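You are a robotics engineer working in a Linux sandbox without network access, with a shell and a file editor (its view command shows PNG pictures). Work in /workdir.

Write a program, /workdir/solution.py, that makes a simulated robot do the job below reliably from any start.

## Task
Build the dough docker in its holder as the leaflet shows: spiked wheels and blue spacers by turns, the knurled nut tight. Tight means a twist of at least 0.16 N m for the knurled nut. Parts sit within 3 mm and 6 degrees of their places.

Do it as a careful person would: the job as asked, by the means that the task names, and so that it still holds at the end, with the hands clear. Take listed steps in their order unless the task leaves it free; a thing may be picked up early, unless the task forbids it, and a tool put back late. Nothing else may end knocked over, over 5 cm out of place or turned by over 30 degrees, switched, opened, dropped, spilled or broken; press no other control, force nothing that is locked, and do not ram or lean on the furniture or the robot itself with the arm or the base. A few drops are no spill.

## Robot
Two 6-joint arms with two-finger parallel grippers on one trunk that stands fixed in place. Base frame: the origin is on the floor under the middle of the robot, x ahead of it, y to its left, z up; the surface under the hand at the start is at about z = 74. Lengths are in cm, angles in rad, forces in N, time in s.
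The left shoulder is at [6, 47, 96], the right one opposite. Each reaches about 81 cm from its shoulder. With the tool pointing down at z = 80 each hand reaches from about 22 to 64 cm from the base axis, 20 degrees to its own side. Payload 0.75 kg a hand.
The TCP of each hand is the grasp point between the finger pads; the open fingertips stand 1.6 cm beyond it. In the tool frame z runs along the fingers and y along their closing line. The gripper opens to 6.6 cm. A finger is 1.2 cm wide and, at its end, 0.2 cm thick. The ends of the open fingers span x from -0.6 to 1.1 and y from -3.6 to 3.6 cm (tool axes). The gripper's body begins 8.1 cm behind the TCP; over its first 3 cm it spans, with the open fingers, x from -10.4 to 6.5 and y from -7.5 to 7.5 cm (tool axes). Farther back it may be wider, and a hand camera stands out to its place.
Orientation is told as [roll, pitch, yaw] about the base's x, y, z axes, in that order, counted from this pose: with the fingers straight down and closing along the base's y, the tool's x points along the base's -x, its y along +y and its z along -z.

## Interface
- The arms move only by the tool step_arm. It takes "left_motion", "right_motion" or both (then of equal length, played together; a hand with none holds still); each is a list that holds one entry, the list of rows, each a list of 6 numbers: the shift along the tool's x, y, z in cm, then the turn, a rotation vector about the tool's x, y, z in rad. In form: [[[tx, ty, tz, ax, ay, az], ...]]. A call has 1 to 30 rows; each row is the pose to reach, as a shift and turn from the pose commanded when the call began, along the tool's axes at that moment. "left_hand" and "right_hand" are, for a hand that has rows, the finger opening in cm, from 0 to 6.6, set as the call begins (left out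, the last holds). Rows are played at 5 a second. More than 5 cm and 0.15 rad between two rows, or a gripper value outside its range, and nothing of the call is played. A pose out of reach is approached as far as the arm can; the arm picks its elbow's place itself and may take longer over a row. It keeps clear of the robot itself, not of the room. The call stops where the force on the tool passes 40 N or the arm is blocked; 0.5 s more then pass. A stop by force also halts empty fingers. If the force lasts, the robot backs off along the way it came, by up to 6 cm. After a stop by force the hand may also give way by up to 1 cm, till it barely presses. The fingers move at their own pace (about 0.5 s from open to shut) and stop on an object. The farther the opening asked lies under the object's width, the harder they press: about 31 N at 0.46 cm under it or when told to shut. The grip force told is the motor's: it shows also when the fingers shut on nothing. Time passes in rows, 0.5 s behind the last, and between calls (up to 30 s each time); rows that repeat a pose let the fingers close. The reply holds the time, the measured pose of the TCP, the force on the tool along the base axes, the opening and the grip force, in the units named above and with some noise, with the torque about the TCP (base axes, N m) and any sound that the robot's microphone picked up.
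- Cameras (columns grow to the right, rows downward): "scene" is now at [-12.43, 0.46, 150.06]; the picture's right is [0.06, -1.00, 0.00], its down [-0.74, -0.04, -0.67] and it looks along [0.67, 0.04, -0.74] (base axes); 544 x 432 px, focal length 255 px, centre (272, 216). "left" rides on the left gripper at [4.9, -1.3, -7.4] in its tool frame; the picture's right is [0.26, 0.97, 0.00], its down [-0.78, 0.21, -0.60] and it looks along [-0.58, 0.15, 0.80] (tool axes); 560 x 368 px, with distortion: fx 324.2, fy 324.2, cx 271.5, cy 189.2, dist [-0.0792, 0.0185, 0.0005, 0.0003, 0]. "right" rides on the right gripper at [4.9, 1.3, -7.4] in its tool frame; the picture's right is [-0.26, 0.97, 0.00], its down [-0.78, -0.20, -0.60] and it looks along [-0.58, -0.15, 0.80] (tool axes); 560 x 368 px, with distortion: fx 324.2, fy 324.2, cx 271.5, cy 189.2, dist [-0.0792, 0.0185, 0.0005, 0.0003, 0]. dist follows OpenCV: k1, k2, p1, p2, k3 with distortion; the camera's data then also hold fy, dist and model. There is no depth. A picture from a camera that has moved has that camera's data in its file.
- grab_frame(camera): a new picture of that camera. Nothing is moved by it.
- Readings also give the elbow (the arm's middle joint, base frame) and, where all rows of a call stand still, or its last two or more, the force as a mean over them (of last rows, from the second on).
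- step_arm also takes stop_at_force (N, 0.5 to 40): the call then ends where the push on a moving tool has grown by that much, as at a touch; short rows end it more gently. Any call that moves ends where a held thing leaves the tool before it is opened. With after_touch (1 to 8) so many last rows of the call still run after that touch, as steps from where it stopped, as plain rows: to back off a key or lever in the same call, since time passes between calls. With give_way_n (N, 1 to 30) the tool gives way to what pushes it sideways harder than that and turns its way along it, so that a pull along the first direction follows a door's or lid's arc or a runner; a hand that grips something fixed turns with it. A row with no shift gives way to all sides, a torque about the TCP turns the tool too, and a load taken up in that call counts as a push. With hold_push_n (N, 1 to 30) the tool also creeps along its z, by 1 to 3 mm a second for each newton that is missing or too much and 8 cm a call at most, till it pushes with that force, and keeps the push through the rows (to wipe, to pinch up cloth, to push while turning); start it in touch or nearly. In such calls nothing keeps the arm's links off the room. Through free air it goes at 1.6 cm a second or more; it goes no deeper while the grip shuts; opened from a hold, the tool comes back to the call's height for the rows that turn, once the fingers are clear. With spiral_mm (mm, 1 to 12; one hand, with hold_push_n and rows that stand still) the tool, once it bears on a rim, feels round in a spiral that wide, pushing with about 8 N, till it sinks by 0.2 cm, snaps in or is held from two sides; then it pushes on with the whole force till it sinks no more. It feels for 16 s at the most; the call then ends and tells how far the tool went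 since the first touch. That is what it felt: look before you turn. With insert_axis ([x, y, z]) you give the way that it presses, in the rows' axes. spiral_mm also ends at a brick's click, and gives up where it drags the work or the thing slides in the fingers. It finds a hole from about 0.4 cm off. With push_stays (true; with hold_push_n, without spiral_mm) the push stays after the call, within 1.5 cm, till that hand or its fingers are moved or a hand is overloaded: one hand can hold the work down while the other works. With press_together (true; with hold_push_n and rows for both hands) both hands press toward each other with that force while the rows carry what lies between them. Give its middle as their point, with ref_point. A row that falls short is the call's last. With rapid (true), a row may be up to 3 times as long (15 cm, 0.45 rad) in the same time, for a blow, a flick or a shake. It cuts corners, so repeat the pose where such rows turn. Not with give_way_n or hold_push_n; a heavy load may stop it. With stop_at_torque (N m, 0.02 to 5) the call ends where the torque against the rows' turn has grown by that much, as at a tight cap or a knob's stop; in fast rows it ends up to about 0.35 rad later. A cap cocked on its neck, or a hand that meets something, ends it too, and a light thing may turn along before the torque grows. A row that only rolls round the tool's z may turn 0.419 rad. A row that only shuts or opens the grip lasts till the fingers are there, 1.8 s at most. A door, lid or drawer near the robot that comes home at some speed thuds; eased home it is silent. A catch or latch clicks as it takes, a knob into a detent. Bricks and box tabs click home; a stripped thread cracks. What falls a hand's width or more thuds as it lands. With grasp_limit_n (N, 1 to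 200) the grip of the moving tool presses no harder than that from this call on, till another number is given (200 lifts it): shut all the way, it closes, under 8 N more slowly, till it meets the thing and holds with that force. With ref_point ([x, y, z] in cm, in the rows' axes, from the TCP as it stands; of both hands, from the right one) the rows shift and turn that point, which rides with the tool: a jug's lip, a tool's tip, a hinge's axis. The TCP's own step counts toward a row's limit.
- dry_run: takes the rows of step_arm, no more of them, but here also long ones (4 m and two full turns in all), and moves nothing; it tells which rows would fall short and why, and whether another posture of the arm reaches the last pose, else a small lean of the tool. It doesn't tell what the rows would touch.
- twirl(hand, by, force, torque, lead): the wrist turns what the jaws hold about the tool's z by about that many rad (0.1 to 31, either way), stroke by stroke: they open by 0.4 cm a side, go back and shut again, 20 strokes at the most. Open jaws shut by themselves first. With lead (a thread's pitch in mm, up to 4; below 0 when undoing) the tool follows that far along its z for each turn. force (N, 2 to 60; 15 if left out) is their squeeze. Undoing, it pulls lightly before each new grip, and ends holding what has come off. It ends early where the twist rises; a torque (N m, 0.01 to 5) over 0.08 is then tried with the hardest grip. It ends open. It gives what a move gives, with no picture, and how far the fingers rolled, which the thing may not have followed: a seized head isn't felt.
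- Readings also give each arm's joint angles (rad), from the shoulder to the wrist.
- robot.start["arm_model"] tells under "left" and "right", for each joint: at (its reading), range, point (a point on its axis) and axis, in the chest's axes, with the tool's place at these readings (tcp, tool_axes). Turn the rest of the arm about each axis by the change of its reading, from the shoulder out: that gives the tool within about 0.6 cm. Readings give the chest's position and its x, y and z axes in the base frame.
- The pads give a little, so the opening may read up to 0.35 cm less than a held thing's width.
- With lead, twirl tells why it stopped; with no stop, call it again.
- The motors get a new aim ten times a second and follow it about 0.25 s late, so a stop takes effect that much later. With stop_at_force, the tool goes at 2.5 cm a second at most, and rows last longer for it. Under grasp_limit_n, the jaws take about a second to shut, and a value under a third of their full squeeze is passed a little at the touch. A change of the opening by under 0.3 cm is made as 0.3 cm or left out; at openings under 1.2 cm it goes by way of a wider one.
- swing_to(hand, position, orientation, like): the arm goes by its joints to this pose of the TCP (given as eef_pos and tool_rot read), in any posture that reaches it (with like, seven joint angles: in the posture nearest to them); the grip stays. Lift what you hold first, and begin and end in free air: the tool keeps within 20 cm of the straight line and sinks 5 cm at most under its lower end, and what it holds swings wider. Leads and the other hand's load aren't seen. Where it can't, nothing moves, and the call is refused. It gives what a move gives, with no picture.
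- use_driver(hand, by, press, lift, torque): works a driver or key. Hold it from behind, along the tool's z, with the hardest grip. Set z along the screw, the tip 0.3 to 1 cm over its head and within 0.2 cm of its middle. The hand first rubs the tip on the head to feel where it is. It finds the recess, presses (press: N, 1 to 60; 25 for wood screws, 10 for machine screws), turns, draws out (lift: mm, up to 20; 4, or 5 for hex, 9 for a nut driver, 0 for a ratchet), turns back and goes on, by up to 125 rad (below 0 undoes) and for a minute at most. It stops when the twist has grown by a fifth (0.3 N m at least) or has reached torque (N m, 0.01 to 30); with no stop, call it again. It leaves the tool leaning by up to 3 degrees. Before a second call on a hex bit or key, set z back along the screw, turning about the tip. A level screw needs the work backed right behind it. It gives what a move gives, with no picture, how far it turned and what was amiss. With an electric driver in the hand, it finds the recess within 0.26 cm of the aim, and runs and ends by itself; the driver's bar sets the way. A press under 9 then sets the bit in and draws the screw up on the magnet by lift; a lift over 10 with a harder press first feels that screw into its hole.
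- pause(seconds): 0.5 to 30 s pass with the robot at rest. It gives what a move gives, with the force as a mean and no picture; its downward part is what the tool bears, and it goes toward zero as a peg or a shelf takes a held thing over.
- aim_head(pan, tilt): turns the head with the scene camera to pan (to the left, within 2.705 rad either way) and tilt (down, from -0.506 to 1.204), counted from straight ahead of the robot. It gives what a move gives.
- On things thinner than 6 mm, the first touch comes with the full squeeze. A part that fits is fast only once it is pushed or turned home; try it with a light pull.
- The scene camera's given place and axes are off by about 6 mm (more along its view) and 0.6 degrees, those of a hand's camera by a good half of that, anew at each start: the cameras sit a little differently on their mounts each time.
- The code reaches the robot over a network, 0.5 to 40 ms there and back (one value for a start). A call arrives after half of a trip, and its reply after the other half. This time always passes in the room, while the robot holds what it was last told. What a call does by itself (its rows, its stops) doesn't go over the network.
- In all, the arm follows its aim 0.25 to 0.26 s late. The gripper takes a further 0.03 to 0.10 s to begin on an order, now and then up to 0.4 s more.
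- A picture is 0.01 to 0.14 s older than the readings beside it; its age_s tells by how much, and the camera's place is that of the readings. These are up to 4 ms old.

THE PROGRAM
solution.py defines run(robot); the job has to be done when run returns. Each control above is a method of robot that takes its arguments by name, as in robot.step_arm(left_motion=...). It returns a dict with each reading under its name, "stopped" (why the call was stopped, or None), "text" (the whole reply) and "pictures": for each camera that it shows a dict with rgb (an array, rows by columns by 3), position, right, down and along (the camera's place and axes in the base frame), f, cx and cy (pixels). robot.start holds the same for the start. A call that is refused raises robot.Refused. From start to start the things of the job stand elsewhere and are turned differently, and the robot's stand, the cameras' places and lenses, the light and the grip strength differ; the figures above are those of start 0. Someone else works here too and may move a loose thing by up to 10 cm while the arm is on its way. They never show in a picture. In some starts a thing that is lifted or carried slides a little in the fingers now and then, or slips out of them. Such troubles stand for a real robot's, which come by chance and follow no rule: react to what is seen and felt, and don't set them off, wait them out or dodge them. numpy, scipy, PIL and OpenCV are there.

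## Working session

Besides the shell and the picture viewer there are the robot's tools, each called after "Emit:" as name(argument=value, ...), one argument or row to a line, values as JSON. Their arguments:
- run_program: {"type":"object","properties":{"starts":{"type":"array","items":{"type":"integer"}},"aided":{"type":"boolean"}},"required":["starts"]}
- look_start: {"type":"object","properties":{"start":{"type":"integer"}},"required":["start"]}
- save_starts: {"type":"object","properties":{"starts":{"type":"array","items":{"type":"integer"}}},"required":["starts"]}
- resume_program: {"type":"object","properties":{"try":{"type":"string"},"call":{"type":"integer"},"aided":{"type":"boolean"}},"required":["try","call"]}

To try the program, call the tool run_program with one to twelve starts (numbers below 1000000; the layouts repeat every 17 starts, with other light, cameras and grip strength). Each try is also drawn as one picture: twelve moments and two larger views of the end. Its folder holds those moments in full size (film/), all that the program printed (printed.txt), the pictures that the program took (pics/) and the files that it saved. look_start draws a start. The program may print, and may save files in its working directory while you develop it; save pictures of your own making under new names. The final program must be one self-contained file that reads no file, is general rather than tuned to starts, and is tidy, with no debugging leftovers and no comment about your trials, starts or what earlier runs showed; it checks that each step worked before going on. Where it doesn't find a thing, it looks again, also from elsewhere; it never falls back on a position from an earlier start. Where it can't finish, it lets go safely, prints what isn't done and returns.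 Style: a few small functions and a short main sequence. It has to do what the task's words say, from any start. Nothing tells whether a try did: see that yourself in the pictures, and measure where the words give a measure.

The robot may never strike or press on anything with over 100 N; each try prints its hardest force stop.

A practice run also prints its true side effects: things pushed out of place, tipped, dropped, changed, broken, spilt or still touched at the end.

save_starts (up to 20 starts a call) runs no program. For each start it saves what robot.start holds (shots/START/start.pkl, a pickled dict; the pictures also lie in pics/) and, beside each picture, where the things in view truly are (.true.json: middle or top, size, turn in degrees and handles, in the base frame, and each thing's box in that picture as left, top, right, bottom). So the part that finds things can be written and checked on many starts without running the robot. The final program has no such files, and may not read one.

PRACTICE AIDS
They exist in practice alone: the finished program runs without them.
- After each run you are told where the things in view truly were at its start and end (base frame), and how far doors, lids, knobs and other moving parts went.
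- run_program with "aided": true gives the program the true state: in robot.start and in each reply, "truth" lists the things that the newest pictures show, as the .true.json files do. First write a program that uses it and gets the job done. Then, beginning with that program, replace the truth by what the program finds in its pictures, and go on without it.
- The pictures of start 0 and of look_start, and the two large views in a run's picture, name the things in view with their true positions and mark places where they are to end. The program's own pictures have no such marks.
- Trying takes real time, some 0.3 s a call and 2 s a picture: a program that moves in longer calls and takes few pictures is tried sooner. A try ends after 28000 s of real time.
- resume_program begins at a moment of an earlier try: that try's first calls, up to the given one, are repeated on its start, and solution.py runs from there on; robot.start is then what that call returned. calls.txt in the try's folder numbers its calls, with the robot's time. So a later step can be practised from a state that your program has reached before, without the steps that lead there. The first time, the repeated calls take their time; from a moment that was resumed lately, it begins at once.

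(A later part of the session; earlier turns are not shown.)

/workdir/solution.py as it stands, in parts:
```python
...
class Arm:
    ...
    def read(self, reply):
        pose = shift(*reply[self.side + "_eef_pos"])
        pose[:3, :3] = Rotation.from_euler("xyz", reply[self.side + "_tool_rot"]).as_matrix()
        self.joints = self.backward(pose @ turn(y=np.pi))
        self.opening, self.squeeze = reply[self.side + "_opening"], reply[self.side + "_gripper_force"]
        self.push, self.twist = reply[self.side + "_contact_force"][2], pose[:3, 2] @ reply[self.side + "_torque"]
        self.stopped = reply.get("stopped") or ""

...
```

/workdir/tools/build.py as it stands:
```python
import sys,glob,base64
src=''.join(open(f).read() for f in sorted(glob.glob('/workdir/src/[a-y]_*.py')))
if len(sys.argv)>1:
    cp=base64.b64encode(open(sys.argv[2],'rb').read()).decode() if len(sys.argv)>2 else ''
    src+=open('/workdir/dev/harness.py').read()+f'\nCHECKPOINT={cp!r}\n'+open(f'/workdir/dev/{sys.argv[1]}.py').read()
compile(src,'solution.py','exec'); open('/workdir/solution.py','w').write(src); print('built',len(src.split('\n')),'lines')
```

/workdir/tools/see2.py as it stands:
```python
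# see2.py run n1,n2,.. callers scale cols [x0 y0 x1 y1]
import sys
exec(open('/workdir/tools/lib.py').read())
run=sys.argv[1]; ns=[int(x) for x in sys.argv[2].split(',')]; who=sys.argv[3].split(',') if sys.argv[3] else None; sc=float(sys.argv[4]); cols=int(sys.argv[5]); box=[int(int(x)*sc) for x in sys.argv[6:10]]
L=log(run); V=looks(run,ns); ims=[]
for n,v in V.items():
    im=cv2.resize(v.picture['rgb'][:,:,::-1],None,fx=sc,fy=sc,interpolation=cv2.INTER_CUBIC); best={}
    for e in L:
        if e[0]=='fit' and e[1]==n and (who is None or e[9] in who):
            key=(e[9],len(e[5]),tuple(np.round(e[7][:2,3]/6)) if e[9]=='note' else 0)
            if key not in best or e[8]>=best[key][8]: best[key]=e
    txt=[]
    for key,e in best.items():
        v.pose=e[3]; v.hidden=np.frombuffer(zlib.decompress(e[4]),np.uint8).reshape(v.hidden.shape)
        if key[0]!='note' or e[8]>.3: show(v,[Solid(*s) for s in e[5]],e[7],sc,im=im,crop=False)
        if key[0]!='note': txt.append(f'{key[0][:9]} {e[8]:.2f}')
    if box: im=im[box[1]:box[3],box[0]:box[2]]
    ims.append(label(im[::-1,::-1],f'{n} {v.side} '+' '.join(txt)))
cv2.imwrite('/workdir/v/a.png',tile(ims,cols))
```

```bash
cd /workdir; for d in runs/064_*; do echo "== $d"; grep -h -E "SETBACK|!!|twist_home" $d/trace.txt | grep -v "torque against\|twist\b" | cut -c1-260; done; cat src/m_nut.py
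```

```text
== runs/064_start209
[479 759s]   !! step_arm stopped in row 19 (left hand): the torque grew by the amount asked; the commanded pose is now the measured one []
[489 769s]   twist_home True 0.056476202303044724 [-0.05, -0.02, -0.03, 0.01, 0.0, 0.34, 0.28, 0.28]
== runs/064_start214
[72 133s]   !! step_arm stopped in row 2 (right hand): the held thing left the tool; the commanded pose is now the measured one []
[109 207s]   !! step_arm stopped in row 2 (right hand): the held thing left the tool; the commanded pose is now the measured one []
[521 804s]   !! step_arm stopped in row 19 (left hand): the torque grew by the amount asked; the commanded pose is now the measured one []
[541 824s]   twist_home True 0.06385367121019912 [-0.04, 0.03, -0.04, 0.13, 0.12, 0.14, 0.12, 0.11, 0.04, 0.0, 0.16, 0.18, 0.22, 0.24, 0.24, 0.29]
== runs/064_start217
[57 113s]   !! step_arm stopped in row 6 (left hand): the held thing left the tool; the commanded pose is now the measured one []
[58 114s] SETBACK something slipped out of the left hand @ attempt>set_frame>bring_holder>move_part>put_down>travel>follow>play
[341 530s] SETBACK the spacer is not where it was @ attempt>thread_part>fetch>pick>approach>measure
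[494 777s]   !! step_arm stopped in row 20 (left hand): the torque grew by the amount asked; the commanded pose is now the measured one []
[505 788s]   twist_home True 0.05944814422023134 [-0.03, 0.01, -0.03, 0.04, -0.01, 0.03, -0.02, -0.03, 0.26, 0.31, 0.33]
== runs/064_start218
[495 764s]   !! step_arm stopped in row 20 (left hand): the torque grew by the amount asked; the commanded pose is now the measured one []
[507 776s]   twist_home True 0.04651718674237726 [0.02, 0.03, 0.07, 0.03, -0.02, 0.13, 0.24, 0.25, 0.3]
== runs/064_start222
[24 64s] SETBACK the wheel is not where it was @ attempt>set_frame>bring_holder>move_part>pick>approach>measure
[486 785s]   !! step_arm stopped in row 19 (left hand): the torque grew by the amount asked; the commanded pose is now the measured one []
[497 796s]   twist_home True 0.06118099388231043 [-0.08, -0.02, 0.03, 0.05, 0.06, 0.03, 0.0, 0.31, 0.36, 0.33]
== runs/064_start223
[446 624s]   !! step_arm stopped in row 19 (left hand): the torque grew by the amount asked; the commanded pose is now the measured one []
[467 645s]   twist_home True 0.068885854422286 [0.02, 0.03, 0.01, 0.07, 0.21, 0.21, 0.22, 0.16, 0.09, 0.08, 0.05, 0.08, 0.13, 0.15, 0.23, 0.22, 0.33]
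== runs/064_start239
[70 148s]   !! step_arm stopped in row 3 (right hand): the held thing left the tool; the commanded pose is now the measured one []
[565 833s]   !! step_arm stopped in row 18 (left hand): the torque grew by the amount asked; the commanded pose is now the measured one []
[581 848s]   twist_home True 0.0629849133507445 [-0.05, -0.06, 0.01, 0.05, 0.05, 0.08, 0.16, 0.14, 0.15, 0.08, 0.1, 0.17, 0.26, 0.29, 0.32]
== runs/064_start240
[422 534s] SETBACK the nut is not to be seen in the hand @ attempt>fit_nut>seat>seat_nut>slip_on>aim_at_tip
[431 554s] SETBACK the nut is not to be seen in the hand @ attempt>fit_nut>seat>seat_nut>slip_on>aim_at_tip
[535 754s]   !! step_arm stopped in row 18 (left hand): the torque grew by the amount asked; the commanded pose is now the measured one []
[548 767s]   twist_home True 0.0628760874338554 [-0.02, 0.03, 0.02, 0.06, 0.25, 0.22, 0.24, 0.25, 0.29]


# ---------------------------------------------------------------- the nut

NUT_WIDTH, STROKE = 2 * NUT.radius, 2.85
NUT_FOOT = -1.05  # under the tip, halfway down the thread
NUT_GRIP = np.array([0, 0, 2.1])  # the TCP over the nut's foot, with the fingertips clear of the top wheel
TIGHT = 0.18  # N m over the twist of the freely running nut


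def seat_nut(bench):
    """Sets the nut on the tip, where it stays without the hand."""
    arm = fetch(bench, NUT)
    slip_on(bench, arm)
    arm.sink(arm.pose)
    arm.let_go(wide(NUT_WIDTH))
    arm.slide(lifted(arm.pose, 4))


def across(bench, arm):
    """The angle of the last joint at which the fingers close across the holder."""
    return (arm.joints_for(tool(bench.seat[:3, 3], heading(bench.seat)))[5] + np.pi / 2) % np.pi - np.pi / 2


def sight_nut(bench, arm, guess, roll):
    """Opens the hand, turns it to roll and finds the nut between the fingers."""
    arm.grip(OPEN)
    arm.roll(roll)
    fit = bench.look(arm).seek(NUT.solids, shift(*guess), [0.4] * 3 + [0.04, 0.04, 0.1], 1.0, (16, 10, 6, 3, 2))
    if fit.support < (0.68 if bench.loose() else 0.5) or abs(fit.pose[2, 3] - bench.seat[2, 3] - NUT_FOOT) > 1.1:
        arm.slide(lifted(arm.pose, 4))
        raise Unfinished("the nut is not to be seen on the axle")
    return fit.pose[:3, 3]


def grip_nut(arm, place, roll, within, force):
    arm.settle(straight_down(arm, place + NUT_GRIP, roll), within)
    shut_on(arm, NUT_WIDTH, grasp_limit_n=force)


def straighten(bench, arm, nut, within):
    """Rights the frame, which a twist tilts, by shutting the fingers where the nut belongs; gives the nut's place."""
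    for slack in np.linspace(0, 0.1, 6):
        nut = sight_nut(bench, arm, nut, across(bench, arm))
        back = bench.way_upright(nut)
        if norm(back) < within + slack:
            return nut
        grip_nut(arm, nut + back, across(bench, arm), 0.08, 25)
    withdraw(arm, OPEN)
    raise Unfinished("the frame does not stay upright")


def twist_home(arm, running):
    """Twists the gripped nut slowly till the readings show it tight, or it has turned too far for that."""
    twists = [0, 0]
    for _ in range(24):
        arm.play([arm.aim @ turn(z=0.025)] * 2)
        twists.append(arm.twist - running)
        if np.mean(twists[-3:]) > TIGHT:
            return True
    return False


def screw_down(bench, arm, nut):
    """Turns the nut stroke by stroke till it is stopped, then twists it tight; gives its place."""
    runs = []
    for stroke in range(14):
        nut = sight_nut(bench, arm, nut, -STROKE)
        bench.way_upright(nut)
        grip_nut(arm, nut, -STROKE, 0.2, 25)
        if arm.roll(STROKE, pace=0.2, stop_at_torque=0.12, **({"hold_push_n": 4} if stroke == 0 else {})):
            runs.append(arm.twist)
            if stroke:
                bench.built = ORDER
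        else:
            grip_nut(arm, straighten(bench, arm, nut, 0.25), across(bench, arm), 0.15, 200)
            if twist_home(arm, np.median(runs or 0.06)):
                return nut
    withdraw(arm, OPEN)
    raise Unfinished("the nut did not get tight")


def fit_nut(bench):
    """Puts the nut on, unless it is, and tightens it, leaving the frame upright."""
    if bench.lying(NUT) or any(arm.held for arm in bench.arms):
        seat_nut(bench)
    nut = apply(bench.seat, (0, 0, NUT_FOOT))
    option = bench.choose([Option(0, arm, [arm.eased(straight_down(arm, nut + (0, 0, 5.5), across(bench, arm)), nut)]
                                  + [straight_down(arm, nut + NUT_GRIP, roll) for roll in np.linspace(-2.5, 2.5, 9)], OPEN)
                           for arm in bench.arms], [bench.holder])
    if option is None:
        raise Unfinished("no arm can turn the nut")
    arm = option.arm
    bench.travel(arm, option.poses[0], OPEN)
    nut = sight_nut(bench, arm, nut, across(bench, arm))
    arm.slide(straight_down(arm, nut + NUT_GRIP, across(bench, arm)))
    nut = screw_down(bench, arm, straighten(bench, arm, nut, 0.4))
    straighten(bench, arm, nut, 0.1)
    withdraw(arm, OPEN)
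```

```bash
cd /workdir; awk -F'[][ ]' '$2>=408 && $2<=470' runs/064_start240/trace.txt | cut -c1-220; ls runs/064_start240/pics | awk -F_ '$1>=410 && $1<=460' | grep png | tr '\n' ' '; cat tools/t70.py
```

```text
[409 519s]   measure left lean -0.3 nut 0 {3: 0.51, 2: 0.89} [19.56 -4.26 73.92] moved 0.0 true ([18.8, -4.6, 74.7], -10.0, 0)
[416 527s]   land [ 0.01  0.02 -0.11] [1.2, 0.3, -0.4] [(0.5, 0.3), (-0.01, 3.1), (-0.02, 5.9), (-0.02, 11.1)]
[417 528s]   shut_on 2.7 2.55 32.9
[422 534s]   find_tip [38.88  8.8  90.94] off [ 0.13  0.01 -0.26] score 0.36
[422 534s] SETBACK the nut is not to be seen in the hand @ attempt>fit_nut>seat>seat_nut>slip_on>aim_at_tip
[424 537s]   locate_holder [38.82  1.26] -89.5 true ([38.0, 1.0, 79.4], -90.0, 0)
[426 543s]   learn_from_holder True {13: 0.92}
[426 543s]   calibrate right [38.7   1.25] -89.3 true ([38.0, 1.0, 79.4], -90.0, 0)
[426 543s]   search True {}
[431 554s]   find_tip [38.89  8.8  90.89] off [ 0.29  0.04 -0.31] score 0.35
[431 554s] SETBACK the nut is not to be seen in the hand @ attempt>fit_nut>seat>seat_nut>slip_on>aim_at_tip
[433 556s]   locate_holder [38.76  1.24] -89.4 true ([38.0, 1.0, 79.4], -90.0, 0)
[435 562s]   learn_from_holder True {13: 0.91}
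[435 562s]   calibrate right [38.69  1.24] -89.2 true ([38.0, 1.0, 79.4], -90.0, 0)
[440 577s]   land [0.01 0.02 0.28] [0.7, -0.2, -2.3] [(24.32, 0.0), (4.59, 0.5), (0.1, 0.2), (0.0, 11.9)]
[442 580s]   put_down [36.07 39.96]
[442 580s]   search True {'nut': 1}
[444 583s]   measure left lean 0.45 nut 0 {3: 0.55, 2: 1.0} [37.02 40.38 73.82] moved 1.0 true ([36.4, 40.1, 74.7], 11.0, 0)
[451 590s]   land [ 0.07  0.01 -0.16] [1.1, -1.0, -0.3] [(0.44, 1.4), (0.14, 0.8), (-0.02, 8.1), (-0.02, 16.8)]
[452 592s]   shut_on 2.7 2.55 32.2
[457 597s]   find_tip [38.82  8.75 90.97] off [ 0.22  0.   -0.23] score 0.54
[457 597s]   aim_at_tip left 0.45 {2: 0.69} [-0.12  0.01  1.8 ] ([35.4, 3.7, 95.2], -51.0, 0) ([38.0, -0.5, 83.2], -90.0, 0)
[463 604s]   settle False [-0.07  0.16 -0.08]
[464 605s]     sink 0.64 [ 0.26 -0.19  0.64] [-0.2, 1.0, 5.4] 
[469 608s]   find_tip [38.95  8.74 90.96] off [ 0.35 -0.   -0.24] score 0.5
[469 608s]   aim_at_tip left 0.45 {2: 0.74} [-0.12  0.03  1.81] ([34.5, 4.7, 95.0], -63.0, 1) ([38.0, -0.5, 83.2], -91.0, 0)
410_left.png 420_left.png 422_left.png 433_left.png 435_left.png 449_left.png 453_left.png from lib import *
run=sys.argv[1]; names=sys.argv[2].split(','); sc=float(sys.argv[3]); cols=int(sys.argv[4])
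ims=[]
for n in names:
    f=glob.glob(f'/workdir/runs/{run}/pics/{int(n):03d}_*.png')[0]
    im=cv2.imread(f); im=cv2.resize(im,(int(560*sc),int(368*sc)),interpolation=cv2.INTER_AREA)
    ims.append(label(im,os.path.basename(f)))
while len(ims)%cols: ims.append(np.zeros_like(ims[0]))
cv2.imwrite('/workdir/v/a.png',np.vstack([np.hstack(ims[i:i+cols]) for i in range(0,len(ims),cols)]))
```

```bash
cd /workdir; ls runs/064_start240/pics | grep png | tail -32 | tr '\n' ' '; python3 tools/see2.py 064_start240 420,422,431,457 aim_at_tip 2 2 2>&1 | tail
```

```text
410_left.png 420_left.png 422_left.png 433_left.png 435_left.png 449_left.png 453_left.png 464_left.png 466_left.png 468_scene.png 470_right.png 473_left.png 475_left.png 477_scene.png 479_right.png 488_left.png 500_left.png 502_left.png 512_left.png 514_left.png 528_left.png 532_left.png 535_left.png 544_left.png 553_left.png 560_left.png 567_left.png 572_left.png 580_left.png 587_left.png 601_left.png 608_left.png 
```

View /workdir/v/a.png

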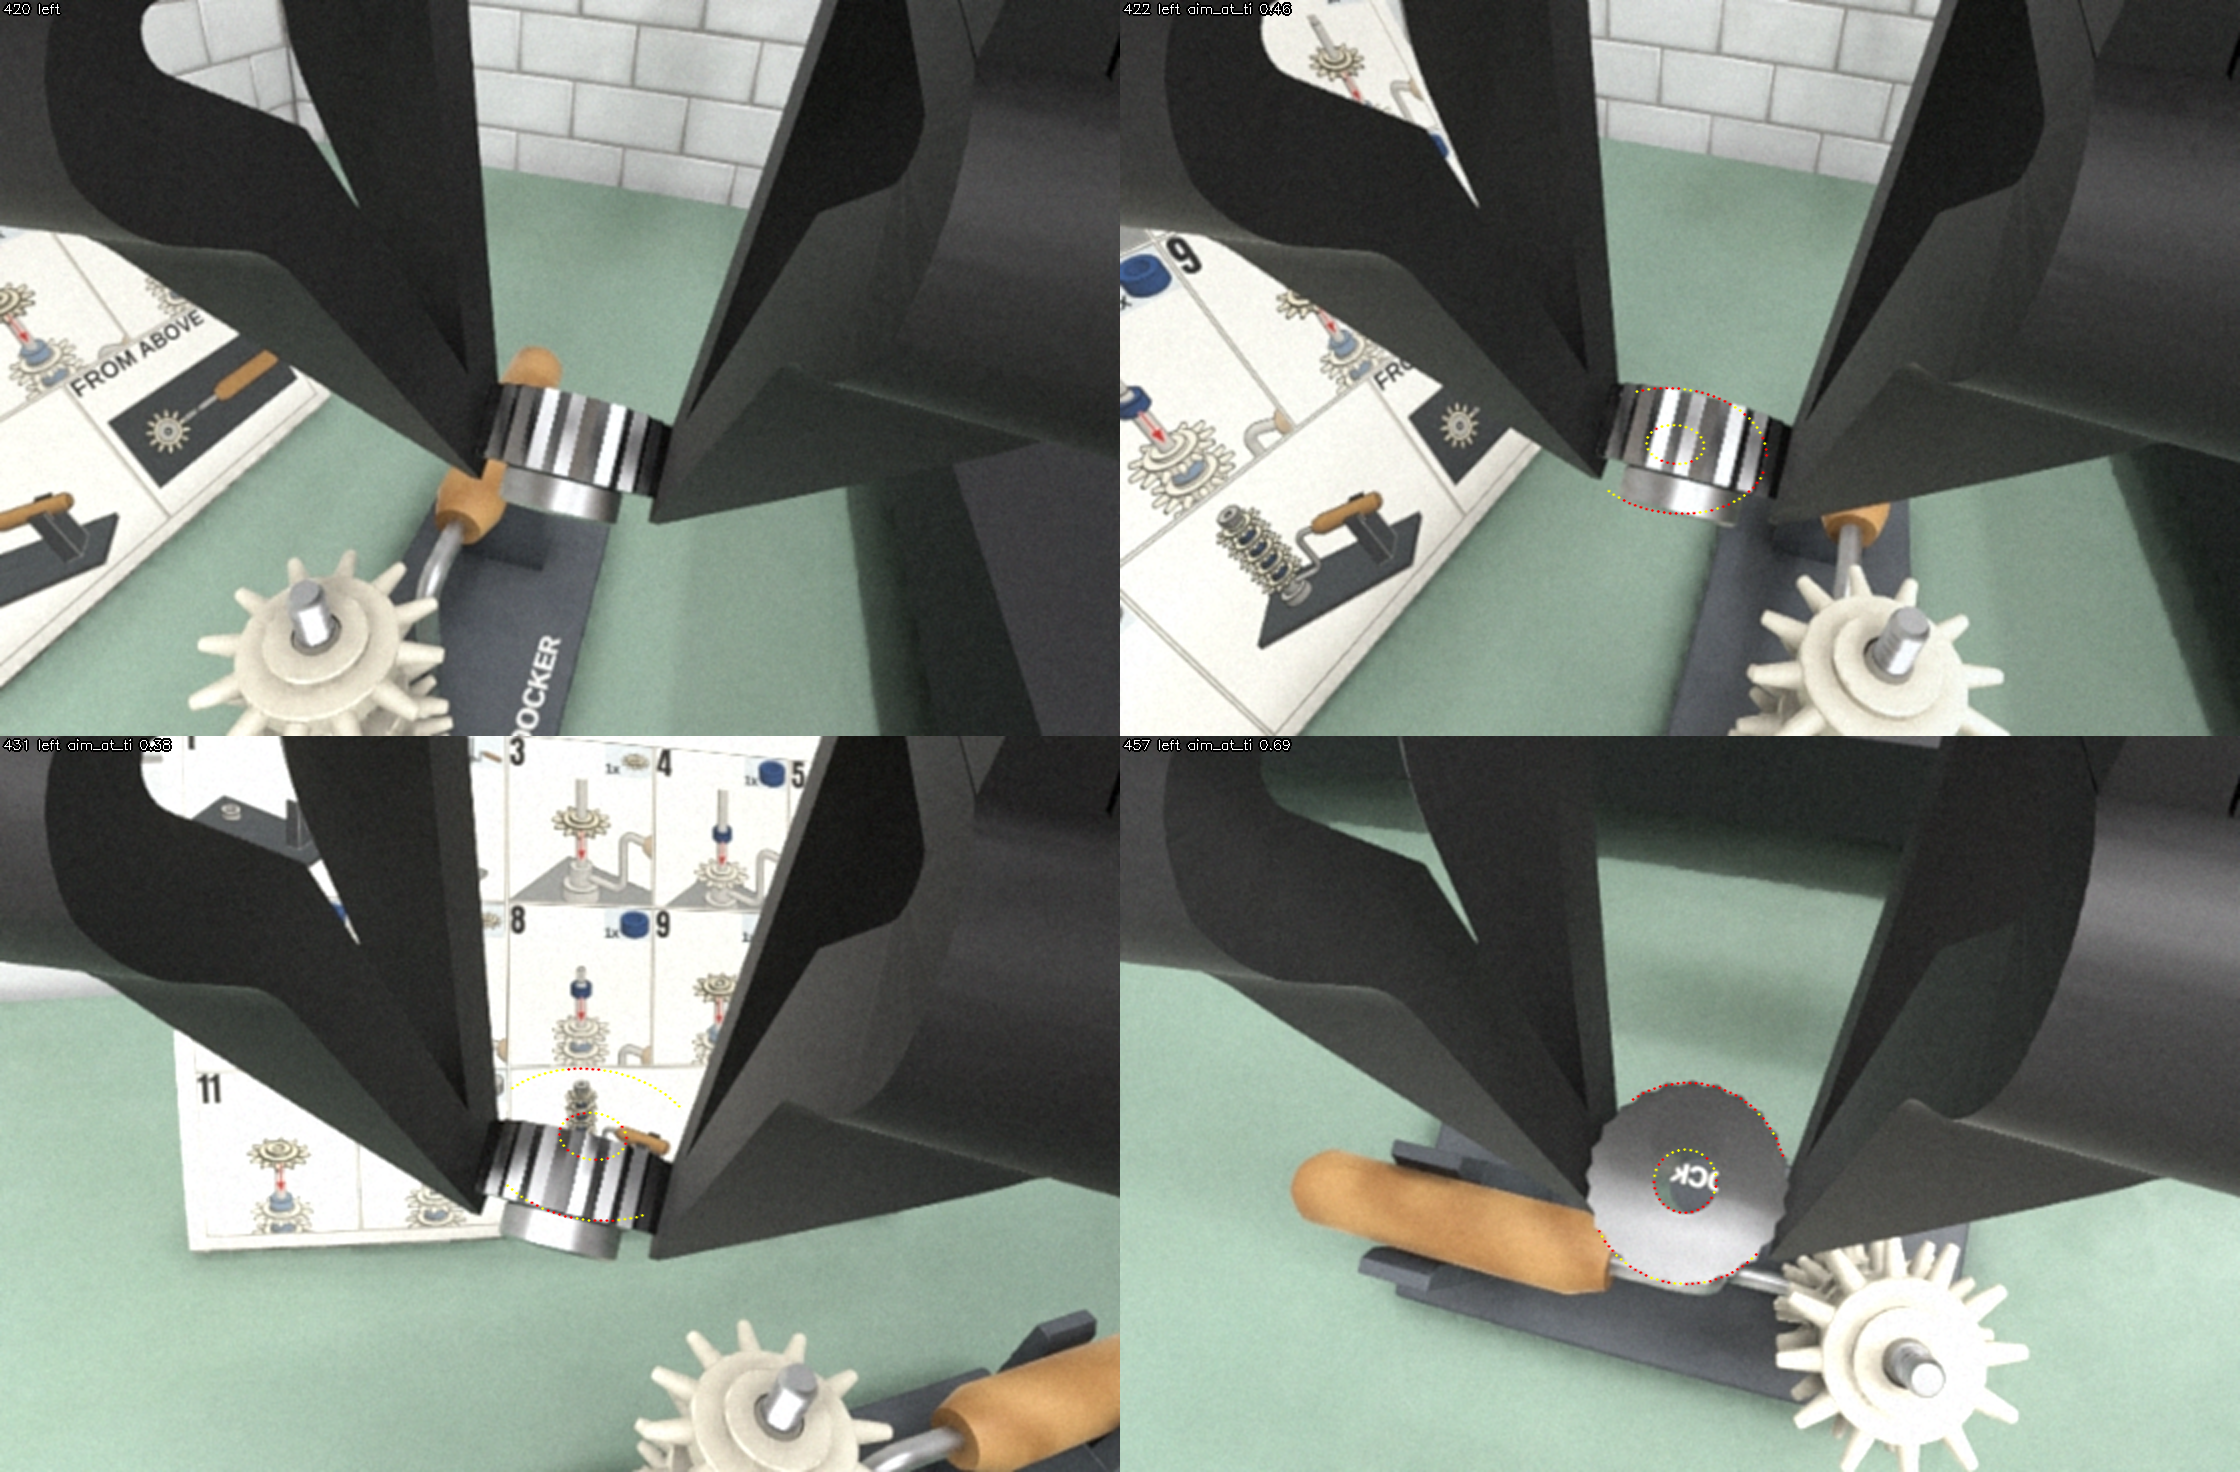

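```bash
cd /workdir; python3 tools/build.py; python3 -c "import ast;ast.parse(open('solution.py').read())"; grep -n "truth\|DEV\|say(" solution.py; awk 'length>125' solution.py | wc -l; md5sum solution.py
```

```text
built 1790 lines
8
da01ef141fab4ca6c6c53a901874973b  solution.py
```

Emit:
run_program(
  starts=[1012,1013,1014,1015,1016,1017,1018,1019,1020,1021,1022,1023],
)

```text
start 1012: the program ran to its end; ended at 714 s after 482 calls; force stops 0; side effects: none; picture: runs/065_start1012/film.png
truly, at the start (base frame, cm): docker holder middle [51.4, 3.2, 79.4], turned -2.0 degrees; docker frame middle [55.9, -19.3, 75.3], turned -89.0 degrees; spiked wheel middle [32.2, 20.4, 74.7], turned 97.0 degrees; wheel spacer middle [27.9, 0.5, 74.5], turned -89.0 degrees; spiked wheel middle [35.1, 34.5, 74.7], turned 156.0 degrees; wheel spacer middle [30.4, 8.5, 74.5], turned -74.0 degrees; spiked wheel middle [44.5, 16.0, 74.7], turned -104.0 degrees; wheel spacer middle [34.1, 0.1, 74.5], turned -3.0 degrees; spiked wheel middle [53.2, 27.4, 74.7], turned 12.0 degrees; wheel spacer middle [44.5, -7.2, 74.5], turned -81.0 degrees; spiked wheel middle [53.8, 14.8, 74.7], turned 61.0 degrees; knurled nut middle [41.2, -16.8, 74.7], turned 7.0 degrees
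truly, at the end (base frame, cm): docker holder middle [46.3, 6.3, 79.4], turned -3.0 degrees; docker frame middle [47.8, 6.2, 83.2], turned -3.0 degrees; spiked wheel middle [38.9, 6.7, 84.0], turned 44.0 degrees; spiked wheel middle [38.9, 6.7, 81.7], turned 74.0 degrees; spiked wheel middle [38.9, 6.7, 86.4], turned -77.0 degrees; spiked wheel middle [38.9, 6.7, 79.3], turned -31.0 degrees; spiked wheel middle [38.9, 6.7, 88.8], turned 42.0 degrees; knurled nut middle [38.9, 6.7, 90.5], turned 94.0 degrees
The dough docker is built and its nut is tight.

start 1013: the program ran to its end; ended at 823 s after 541 calls; force stops 0; side effects: none; picture: runs/065_start1013/film.png
truly, at the start (base frame, cm): docker holder middle [47.6, -9.7, 79.4], turned 71.0 degrees; docker frame middle [40.6, -38.4, 75.3], turned -90.0 degrees; spiked wheel middle [25.3, 13.8, 74.7], turned -105.0 degrees; wheel spacer middle [28.0, -10.1, 74.5], turned -92.0 degrees; spiked wheel middle [34.6, 23.4, 74.7], turned -113.0 degrees; wheel spacer middle [34.1, -9.5, 74.5], turned -86.0 degrees; spiked wheel middle [39.6, 12.9, 74.7], turned -141.0 degrees; wheel spacer middle [35.7, -21.2, 74.5], turned -123.0 degrees; spiked wheel middle [45.0, 26.6, 74.7], turned 120.0 degrees; spiked wheel middle [53.1, 13.0, 74.7], turned -168.0 degrees; knurled nut middle [24.2, -30.7, 74.7], turned -90.0 degrees; leaflet middle [73.4, -11.8, 87.3], turned -77.0 degrees
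truly, at the end (base frame, cm): docker holder middle [38.7, 3.6, 79.4], turned -2.0 degrees; docker frame middle [40.2, 3.5, 83.2], turned -2.0 degrees; spiked wheel middle [31.2, 3.8, 88.8], turned -94.0 degrees; spiked wheel middle [31.3, 3.7, 84.0], turned -166.0 degrees; spiked wheel middle [31.2, 3.7, 81.7], turned 164.0 degrees; spiked wheel middle [31.3, 3.7, 86.4], turned 73.0 degrees; spiked wheel middle [31.2, 3.7, 79.3], turned 179.0 degrees; knurled nut middle [31.2, 3.7, 90.5], turned 148.0 degrees
The dough docker is built and its nut is tight.

start 1014: the program ran to its end; ended at 859 s after 572 calls; force stops 0; side effects: none; picture: runs/065_start1014/film.png
truly, at the start (base frame, cm): docker holder middle [51.3, -1.0, 79.4], turned 112.0 degrees; docker frame middle [38.2, -28.3, 75.3], turned -105.0 degrees; spiked wheel middle [32.3, 20.2, 74.7], turned 69.0 degrees; wheel spacer middle [31.8, 13.0, 74.5], turned -129.0 degrees; spiked wheel middle [32.7, 35.6, 74.7], turned 2.0 degrees; wheel spacer middle [37.6, 0.9, 74.5], turned 74.0 degrees; spiked wheel middle [52.9, 26.6, 74.7], turned -96.0 degrees; wheel spacer middle [29.1, 3.8, 74.5], turned -81.0 degrees; spiked wheel middle [44.8, 43.8, 74.7], turned -95.0 degrees; wheel spacer middle [32.5, -1.0, 74.5], turned 2.0 degrees; spiked wheel middle [54.7, 17.8, 74.7], turned -105.0 degrees; knurled nut middle [29.8, -10.0, 74.7], turned -89.0 degrees
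truly, at the end (base frame, cm): docker holder middle [41.8, 15.2, 79.4], turned 115.0 degrees; docker frame middle [41.2, 16.6, 83.2], turned 115.0 degrees; spiked wheel middle [45.0, 8.4, 79.3], turned 16.0 degrees; spiked wheel middle [44.9, 8.5, 84.0], turned 90.0 degrees; spiked wheel middle [44.9, 8.5, 86.4], turned 30.0 degrees; spiked wheel middle [44.9, 8.5, 81.7], turned -74.0 degrees; spiked wheel middle [44.9, 8.5, 88.8], turned -91.0 degrees; knurled nut middle [45.0, 8.5, 90.5], turned -59.0 degrees
Setback: something slipped out of the left hand
Setback: something slipped out of the left hand
Setback: something slipped out of the left hand
Setback: something slipped out of the left hand
The dough docker is built and its nut is tight.

start 1015: the program ran to its end; ended at 799 s after 511 calls; force stops 0; side effects: none; picture: runs/065_start1015/film.png
truly, at the start (base frame, cm): docker holder middle [51.4, -6.5, 79.4], turned -90.0 degrees; docker frame middle [48.5, -35.1, 75.3], turned -85.0 degrees; spiked wheel middle [33.7, 15.6, 74.7], turned -175.0 degrees; wheel spacer middle [29.6, 7.1, 74.5], turned -57.0 degrees; spiked wheel middle [37.4, 23.6, 74.7], turned -93.0 degrees; wheel spacer middle [34.9, 3.6, 74.5], turned 86.0 degrees; spiked wheel middle [42.2, 13.7, 74.7], turned 53.0 degrees; wheel spacer middle [41.5, -14.9, 74.5], turned 104.0 degrees; spiked wheel middle [45.9, 32.7, 74.7], turned 69.0 degrees; wheel spacer middle [29.4, -2.0, 74.5], turned 39.0 degrees; spiked wheel middle [55.7, 16.2, 74.7], turned 128.0 degrees; knurled nut middle [30.8, -25.3, 74.7], turned -118.0 degrees
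truly, at the end (base frame, cm): docker holder middle [43.3, -1.0, 79.4], turned -59.0 degrees; docker frame middle [44.0, -2.3, 83.2], turned -60.0 degrees; spiked wheel middle [39.5, 5.4, 88.8], turned -104.0 degrees; spiked wheel middle [39.5, 5.5, 84.0], turned -153.0 degrees; spiked wheel middle [39.5, 5.4, 81.7], turned 42.0 degrees; spiked wheel middle [39.5, 5.5, 86.4], turned -4.0 degrees; spiked wheel middle [39.5, 5.4, 79.3], turned 103.0 degrees; knurled nut middle [39.5, 5.4, 90.5], turned -2.0 degrees
Setback: the wheel is not where it was
The dough docker is built and its nut is tight.

start 1016: the program ran to its end; ended at 732 s after 495 calls; force stops 0; side effects: none; picture: runs/065_start1016/film.png
truly, at the start (base frame, cm): docker holder middle [38.3, 0.1, 79.4], turned 91.0 degrees; docker frame middle [39.3, -29.7, 75.3], turned -96.0 degrees; spiked wheel middle [28.3, 18.6, 74.7], turned -91.0 degrees; spiked wheel middle [23.9, 31.8, 74.7], turned 72.0 degrees; spiked wheel middle [36.0, 17.7, 74.7], turned -18.0 degrees; spiked wheel middle [40.7, 32.5, 74.7], turned 88.0 degrees; spiked wheel middle [45.1, 20.0, 74.7], turned -44.0 degrees; leaflet middle [61.8, 11.0, 87.3], turned -88.0 degrees
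truly, at the end (base frame, cm): docker holder middle [35.9, 5.8, 79.4], turned 78.0 degrees; docker frame middle [36.2, 7.2, 83.2], turned 78.0 degrees; spiked wheel middle [34.3, -1.5, 84.0], turned -14.0 degrees; spiked wheel middle [34.3, -1.6, 86.4], turned 167.0 degrees; spiked wheel middle [34.3, -1.5, 81.7], turned -164.0 degrees; spiked wheel middle [34.3, -1.5, 79.3], turned 16.0 degrees; spiked wheel middle [34.3, -1.5, 88.8], turned -44.0 degrees; knurled nut middle [34.3, -1.5, 90.5], turned -19.0 degrees
The dough docker is built and its nut is tight.

start 1017: the program ran to its end; ended at 836 s after 573 calls; force stops 0; side effects: none; picture: runs/065_start1017/film.png
truly, at the start (base frame, cm): docker holder middle [43.4, -9.5, 79.4], turned 105.0 degrees; docker frame middle [30.7, -39.1, 75.3], turned -125.0 degrees; spiked wheel middle [28.5, 13.3, 74.7], turned -71.0 degrees; wheel spacer middle [31.5, -3.5, 74.5], turned -138.0 degrees; spiked wheel middle [31.5, 31.4, 74.7], turned -19.0 degrees; wheel spacer middle [23.1, 1.0, 74.5], turned 173.0 degrees; spiked wheel middle [37.5, 11.7, 74.7], turned 12.0 degrees; wheel spacer middle [31.2, -17.4, 74.5], turned -65.0 degrees; spiked wheel middle [44.9, 32.2, 74.7], turned 98.0 degrees; wheel spacer middle [32.1, -12.7, 74.5], turned 19.0 degrees; spiked wheel middle [50.8, 16.7, 74.7], turned 148.0 degrees; knurled nut middle [24.8, -16.9, 74.7], turned 100.0 degrees; leaflet middle [70.0, -5.1, 87.3], turned -93.0 degrees
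truly, at the end (base frame, cm): docker holder middle [37.1, 12.1, 79.4], turned 100.0 degrees; docker frame middle [36.9, 13.6, 83.2], turned 100.0 degrees; spiked wheel middle [38.3, 4.7, 88.8], turned -89.0 degrees; spiked wheel middle [38.3, 4.7, 86.4], turned 46.0 degrees; spiked wheel middle [38.4, 4.7, 81.7], turned 39.0 degrees; spiked wheel middle [38.4, 4.7, 84.0], turned 106.0 degrees; spiked wheel middle [38.4, 4.7, 79.3], turned 130.0 degrees; knurled nut middle [38.4, 4.8, 90.5], turned 51.0 degrees
Setback: the frame is not where it was
The dough docker is built and its nut is tight.

start 1018: the program ran to its end; ended at 791 s after 503 calls; force stops 0; side effects: none; picture: runs/065_start1018/film.png
truly, at the start (base frame, cm): docker holder middle [46.9, -8.3, 79.4], turned -150.0 degrees; docker frame middle [41.8, -32.7, 75.3], turned -74.0 degrees; spiked wheel middle [31.2, 16.6, 74.7], turned 143.0 degrees; wheel spacer middle [27.3, 6.0, 74.5], turned -60.0 degrees; spiked wheel middle [27.4, 27.5, 74.7], turned -72.0 degrees; spiked wheel middle [43.2, 11.0, 74.7], turned -76.0 degrees; wheel spacer middle [30.2, -6.3, 74.5], turned -93.0 degrees; spiked wheel middle [52.5, 19.3, 74.7], turned -76.0 degrees; wheel spacer middle [26.3, -19.5, 74.5], turned 147.0 degrees; spiked wheel middle [57.8, 9.4, 74.7], turned 123.0 degrees; knurled nut middle [21.6, -23.5, 74.7], turned -102.0 degrees; leaflet middle [76.2, -12.0, 87.3], turned -97.0 degrees
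truly, at the end (base frame, cm): docker holder middle [38.4, -2.3, 79.4], turned -107.0 degrees; docker frame middle [37.9, -3.8, 83.2], turned -107.0 degrees; spiked wheel middle [40.5, 4.8, 86.4], turned 166.0 degrees; spiked wheel middle [40.5, 4.8, 84.0], turned 46.0 degrees; spiked wheel middle [40.5, 4.8, 81.7], turned -119.0 degrees; spiked wheel middle [40.6, 4.8, 79.3], turned -90.0 degrees; spiked wheel middle [40.5, 4.8, 88.8], turned 121.0 degrees; knurled nut middle [40.5, 4.8, 90.5], turned 174.0 degrees
The dough docker is built and its nut is tight.

start 1019: the program ran to its end; ended at 829 s after 564 calls; force stops 0; side effects: none; picture: runs/065_start1019/film.png
truly, at the start (base frame, cm): docker holder middle [50.1, -10.2, 79.4], turned -77.0 degrees; docker frame middle [55.2, -38.3, 75.3], turned -107.0 degrees; spiked wheel middle [34.8, 12.3, 74.7], turned 96.0 degrees; wheel spacer middle [33.1, -2.3, 74.5], turned -13.0 degrees; spiked wheel middle [29.9, 32.6, 74.7], turned -96.0 degrees; wheel spacer middle [38.8, -8.9, 74.5], turned 100.0 degrees; spiked wheel middle [42.7, 10.8, 74.7], turned -6.0 degrees; wheel spacer middle [38.5, -18.9, 74.5], turned 132.0 degrees; spiked wheel middle [39.2, 21.3, 74.7], turned 164.0 degrees; wheel spacer middle [30.7, -18.3, 74.5], turned -69.0 degrees; spiked wheel middle [54.2, 10.2, 74.7], turned 112.0 degrees; knurled nut middle [34.1, -12.9, 74.7], turned 149.0 degrees
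truly, at the end (base frame, cm): docker holder middle [44.4, -1.2, 79.4], turned -62.0 degrees; docker frame middle [45.1, -2.6, 83.2], turned -63.0 degrees; spiked wheel middle [40.9, 5.3, 86.4], turned 90.0 degrees; spiked wheel middle [40.9, 5.3, 88.8], turned -180.0 degrees; spiked wheel middle [40.9, 5.4, 81.7], turned 34.0 degrees; spiked wheel middle [40.9, 5.3, 84.0], turned 128.0 degrees; spiked wheel middle [40.9, 5.4, 79.3], turned 89.0 degrees; knurled nut middle [40.9, 5.4, 90.5], turned 179.0 degrees
Setback: the wheel is not where it was
The dough docker is built and its nut is tight.

start 1020: the program ran to its end; ended at 723 s after 500 calls; force stops 0; side effects: none; picture: runs/065_start1020/film.png
truly, at the start (base frame, cm): docker holder middle [58.9, 4.6, 79.4], turned -112.0 degrees; docker frame middle [56.0, -24.2, 75.3], turned -124.0 degrees; spiked wheel middle [42.8, 28.7, 74.7], turned -82.0 degrees; wheel spacer middle [41.4, 11.1, 74.5], turned 54.0 degrees; spiked wheel middle [35.3, 38.9, 74.7], turned -109.0 degrees; wheel spacer middle [40.9, 6.9, 74.5], turned -101.0 degrees; spiked wheel middle [54.8, 30.5, 74.7], turned -125.0 degrees; wheel spacer middle [44.9, -8.0, 74.5], turned 65.0 degrees; spiked wheel middle [65.5, 37.5, 74.7], turned -98.0 degrees; wheel spacer middle [41.0, -3.9, 74.5], turned 90.0 degrees; spiked wheel middle [65.6, 25.5, 74.7], turned 64.0 degrees; knurled nut middle [39.5, -8.5, 74.7], turned 46.0 degrees
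truly, at the end (base frame, cm): docker holder middle [51.7, 8.2, 79.4], turned -80.0 degrees; docker frame middle [51.9, 6.9, 83.2], turned -80.0 degrees; spiked wheel middle [50.3, 15.7, 84.0], turned -135.0 degrees; spiked wheel middle [50.3, 15.7, 86.4], turned 134.0 degrees; spiked wheel middle [50.3, 15.7, 81.7], turned -165.0 degrees; spiked wheel middle [50.3, 15.7, 79.3], turned -119.0 degrees; spiked wheel middle [50.3, 15.7, 88.8], turned 58.0 degrees; knurled nut middle [50.3, 15.7, 90.5], turned 84.0 degrees
The dough docker is built and its nut is tight.

start 1021: the program ran to its end; ended at 1634 s after 977 calls; force stops 0; side effects: none; picture: runs/065_start1021/film.png
truly, at the start (base frame, cm): docker holder middle [38.9, -4.6, 79.4], turned 100.0 degrees; docker frame middle [34.9, -36.1, 75.3], turned -81.0 degrees; spiked wheel middle [22.4, 12.4, 74.7], turned -29.0 degrees; spiked wheel middle [22.5, 23.7, 74.7], turned 83.0 degrees; wheel spacer middle [27.7, 5.2, 74.5], turned -3.0 degrees; spiked wheel middle [35.1, 15.6, 74.7], turned 93.0 degrees; spiked wheel middle [44.0, 35.1, 74.7], turned 46.0 degrees; spiked wheel middle [44.9, 17.5, 74.7], turned 101.0 degrees; knurled nut middle [24.8, -20.4, 74.7], turned -111.0 degrees
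truly, at the end (base frame, cm): docker holder middle [36.5, 10.7, 79.4], turned 111.0 degrees; docker frame middle [36.0, 12.1, 83.2], turned 111.0 degrees; spiked wheel middle [39.3, 3.8, 84.0], turned 98.0 degrees; spiked wheel middle [39.3, 3.8, 86.4], turned -151.0 degrees; spiked wheel middle [39.3, 3.8, 81.7], turned -31.0 degrees; spiked wheel middle [39.3, 3.8, 79.3], turned 177.0 degrees; spiked wheel middle [39.3, 3.8, 88.8], turned 118.0 degrees; knurled nut middle [39.3, 3.8, 90.5], turned 90.0 degrees
Setback: the wheel is not to be seen in the hand
Setback: something slipped out of the left hand
Setback: the wheel is not to be seen in the hand
Setback: the wheel is not to be seen in the hand
Setback: something slipped out of the left hand
Setback: something slipped out of the left hand
Setback: something slipped out of the left hand
Setback: something slipped out of the left hand
Setback: something slipped out of the left hand
Setback: the wheel is not to be seen in the hand
Setback: the nut is not to be seen in the hand
Setback: the nut is not to be seen on the axle
Setback: the nut is not where it was
The dough docker is built and its nut is tight.

start 1022: the program ran to its end; ended at 699 s after 489 calls; force stops 0; side effects: none; picture: runs/065_start1022/film.png
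truly, at the start (base frame, cm): docker holder middle [38.0, 1.0, 79.4], turned -90.0 degrees; docker frame middle [38.9, -25.8, 75.3], turned -72.0 degrees; spiked wheel middle [22.2, 18.2, 74.7], turned -170.0 degrees; spiked wheel middle [22.9, 39.4, 74.7], turned 151.0 degrees; wheel spacer middle [26.4, 10.2, 74.5], turned -72.0 degrees; spiked wheel middle [35.4, 20.7, 74.7], turned 63.0 degrees; spiked wheel middle [53.1, 35.1, 74.7], turned -101.0 degrees; wheel spacer middle [23.5, 4.6, 74.5], turned -17.0 degrees; spiked wheel middle [48.3, 15.5, 74.7], turned -60.0 degrees; leaflet middle [66.0, 4.4, 87.3], turned -98.0 degrees
truly, at the end (base frame, cm): docker holder middle [38.0, 1.0, 79.4], turned -90.0 degrees; docker frame middle [38.0, -0.4, 83.2], turned -90.0 degrees; spiked wheel middle [38.0, 8.5, 86.4], turned -118.0 degrees; spiked wheel middle [38.0, 8.5, 88.8], turned -150.0 degrees; spiked wheel middle [38.0, 8.6, 84.0], turned 75.0 degrees; spiked wheel middle [38.0, 8.5, 81.7], turned -120.0 degrees; spiked wheel middle [38.1, 8.6, 79.3], turned -48.0 degrees; knurled nut middle [38.0, 8.5, 90.5], turned -49.0 degrees
Setback: the nut is not to be seen in the hand
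Setback: the nut is not to be seen in the hand
The dough docker is built and its nut is tight.

start 1023: the program ran to its end; ended at 923 s after 606 calls; force stops 0; side effects: none; picture: runs/065_start1023/film.png
truly, at the start (base frame, cm): docker holder middle [53.6, -9.9, 79.4], turned -76.0 degrees; docker frame middle [40.4, -38.7, 75.3], turned -102.0 degrees; spiked wheel middle [42.3, 9.0, 74.7], turned -81.0 degrees; spiked wheel middle [45.2, 37.8, 74.7], turned 153.0 degrees; wheel spacer middle [36.1, -4.7, 74.5], turned 169.0 degrees; spiked wheel middle [34.0, 17.4, 74.7], turned 102.0 degrees; wheel spacer middle [41.2, 0.7, 74.5], turned -55.0 degrees; spiked wheel middle [46.2, 26.6, 74.7], turned 84.0 degrees; wheel spacer middle [42.2, -8.6, 74.5], turned 89.0 degrees; spiked wheel middle [55.9, 15.8, 74.7], turned 20.0 degrees; knurled nut middle [37.7, -15.9, 74.7], turned -160.0 degrees; leaflet middle [76.7, -6.8, 87.3], turned -92.0 degrees
truly, at the end (base frame, cm): docker holder middle [47.1, 3.6, 79.4], turned -68.0 degrees; docker frame middle [47.7, 2.2, 83.2], turned -69.0 degrees; spiked wheel middle [44.4, 10.5, 86.4], turned -166.0 degrees; spiked wheel middle [44.4, 10.5, 81.7], turned 106.0 degrees; spiked wheel middle [44.4, 10.5, 84.0], turned 45.0 degrees; spiked wheel middle [44.4, 10.6, 79.3], turned 38.0 degrees; spiked wheel middle [44.4, 10.5, 88.8], turned 0.0 degrees; knurled nut middle [44.4, 10.5, 90.5], turned -139.0 degrees
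Setback: the holder is not where it was
Setback: something slipped out of the left hand
The dough docker is built and its nut is tight.
```

```bash
cd /workdir; cp solution.py /workdir/v/final_065.py; head -c 1500 runs/065_start1021/calls.txt; echo; tail -n 12 runs/065_start1021/calls.txt | cut -c1-300; ls runs/065_start1021 runs/065_start1021/film; ls runs/065_start1021/pics | grep png | tr '\n' ' '
```

```text
1 1.9 s step_arm
2 4.5 s step_arm
3 4.5 s grab_frame
4 6.0 s step_arm
5 6.0 s grab_frame
6 6.7 s grab_frame
7 13.3 s step_arm
8 13.3 s grab_frame
9 21.1 s step_arm
10 23.2 s step_arm
11 23.2 s grab_frame
12 26.6 s step_arm
13 26.6 s grab_frame
14 32.4 s step_arm
15 37.1 s step_arm
16 37.2 s grab_frame
17 40.5 s step_arm
18 40.5 s grab_frame
19 48.5 s step_arm
20 50.6 s step_arm
21 50.6 s grab_frame
22 59.3 s step_arm
23 62.9 s step_arm
24 62.9 s grab_frame
25 65.8 s step_arm
26 66.7 s step_arm
27 67.8 s step_arm
28 68.8 s step_arm
29 69.7 s step_arm
30 70.6 s step_arm
31 71.5 s step_arm
32 73.0 s step_arm
33 74.6 s step_arm
34 77.0 s step_arm
35 79.1 s step_arm
36 80.0 s step_arm
37 80.9 s step_arm
38 81.8 s step_arm
39 82.8 s step_arm
40 84.1 s step_arm
41 85.6 s step_arm
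42 92.3 s step_arm
43 94.8 s step_arm
44 94.8 s grab_frame
45 96.6 s step_arm
46 97.5 s step_arm
47 98.7 s step_arm
48 99.6 s step_arm
49 100.5 s step_arm
50 101.4 s step_arm
51 102.9 s step_arm
52 107.0 s step_arm
53 109.3 s step_arm
54 111.8 s step_arm
55 113.5 s step_arm
56 115.4 s step_arm
57 116.9 s step_arm
58 120.0 s step_arm
59 120.1 s grab_frame
60 125.7 s step_arm
61 125.7 s grab_frame
62 138.4 s step_arm
63 138.4 s grab_frame
64 140.1 s step_arm
65 141.1 s step_arm
66 142.2 s step_arm
67 143.1 s step_arm
68 144.0 s step_arm
69 144.9 s step_arm
70 145.9 s step_arm
71 147.4 s step_arm
72 151.3 s step_arm
73 152.8 s step_arm
74 154.2 s step_arm
75 157.7 s step_arm
76 157.7 s grab_frame
77 163.3 s st
966 1620.9 s step_arm
967 1621.8 s step_arm
968 1622.8 s step_arm
969 1623.7 s step_arm
970 1624.6 s step_arm
971 1625.5 s step_arm
972 1627.2 s step_arm
973 1628.1 s step_arm
974 1628.2 s grab_frame
975 1629.5 s step_arm
976 1631.0 s step_arm
977 1633.9 s step_arm
runs/065_start1021:
calls.txt
film
film.png
pics
printed.txt
solution.py

runs/065_start1021/film:
00_0s.png
01_49s.png
02_138s.png
03_220s.png
04_326s.png
05_561s.png
06_641s.png
07_884s.png
08_1041s.png
09_1208s.png
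10_1525s.png
11_1634s.png
000_left.png 000_right.png 000_scene.png 003_left.png 006_right.png 007_scene.png 010_left.png 014_left.png 017_left.png 021_right.png 024_right.png 028_right.png 032_left.png 057_right.png 076_scene.png 078_right.png 081_right.png 096_scene.png 098_right.png 1004_left.png 1014_left.png 101_right.png 1029_left.png 118_scene.png 120_right.png 124_left.png 142_scene.png 144_left.png 147_right.png 161_left.png 163_left.png 178_left.png 181_left.png 188_left.png 193_left.png 195_left.png 197_left.png 209_left.png 211_left.png 213_scene.png 215_right.png 218_left.png 220_left.png 233_left.png 235_left.png 247_left.png 249_left.png 264_left.png 266_left.png 279_scene.png 281_left.png 283_left.png 285_left.png 296_left.png 298_left.png 310_left.png 313_left.png 323_left.png 325_left.png 338_left.png 340_left.png 350_left.png 352_left.png 354_scene.png 356_right.png 359_left.png 361_left.png 363_scene.png 365_right.png 375_left.png 388_scene.png 390_left.png 392_left.png 402_left.png 404_left.png 417_scene.png 419_left.png 422_right.png 424_right.png 426_right.png 428_right.png 430_right.png 432_right.png 434_right.png 437_left.png 440_left.png 442_left.png 445_right.png 448_left.png 451_right.png 453_right.png 455_right.png 457_right.png 459_right.png 461_right.png 465_left.png 468_right.png 470_right.png 472_right.png 474_right.png 477_left.png 480_right.png 483_right.png 485_right.png 488_left.png 491_right.png 493_right.png 495_right.png 497_right.png 499_right.png 501_right.png 504_left.png 508_right.png 510_right.png 513_left.png 516_right.png 519_left.png 521_left.png 523_left.png 526_right.png 530_left.png 533_right.png 535_right.png 537_right.png 539_right.png 548_right.png 550_right.png 561_right.png 565_left.png 577_scene.png 579_left.png 582_right.png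 592_right.png 594_right.png 605_right.png 609_left.png 629_right.png 639_right.png 641_right.png 656_right.png 659_left.png 672_scene.png 674_left.png 676_left.png 678_left.png 691_scene.png 693_left.png 695_left.png 706_left.png 708_left.png 710_scene.png 712_right.png 715_left.png 717_left.png 726_left.png 728_left.png 738_left.png 740_left.png 750_left.png 752_left.png 764_left.png 767_right.png 769_right.png 779_right.png 781_right.png 783_scene.png 785_left.png 788_right.png 790_right.png 806_left.png 810_left.png 813_left.png 819_left.png 823_scene.png 825_left.png 827_left.png 829_left.png 832_right.png 835_left.png 837_left.png 839_scene.png 841_left.png 843_left.png 845_left.png 848_right.png 851_left.png 854_right.png 857_left.png 859_left.png 862_right.png 865_left.png 867_left.png 869_left.png 871_left.png 873_left.png 875_left.png 878_right.png 881_left.png 885_right.png 887_right.png 889_right.png 892_left.png 894_left.png 897_right.png 900_left.png 902_left.png 904_left.png 906_left.png 908_left.png 911_right.png 914_left.png 917_right.png 920_left.png 922_left.png 926_right.png 928_right.png 930_right.png 933_left.png 936_right.png 939_left.png 941_left.png 943_left.png 946_right.png 949_left.png 952_right.png 954_right.png 959_left.png 963_left.png 966_left.png 974_left.png 982_left.png 990_left.png 997_left.png 
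```

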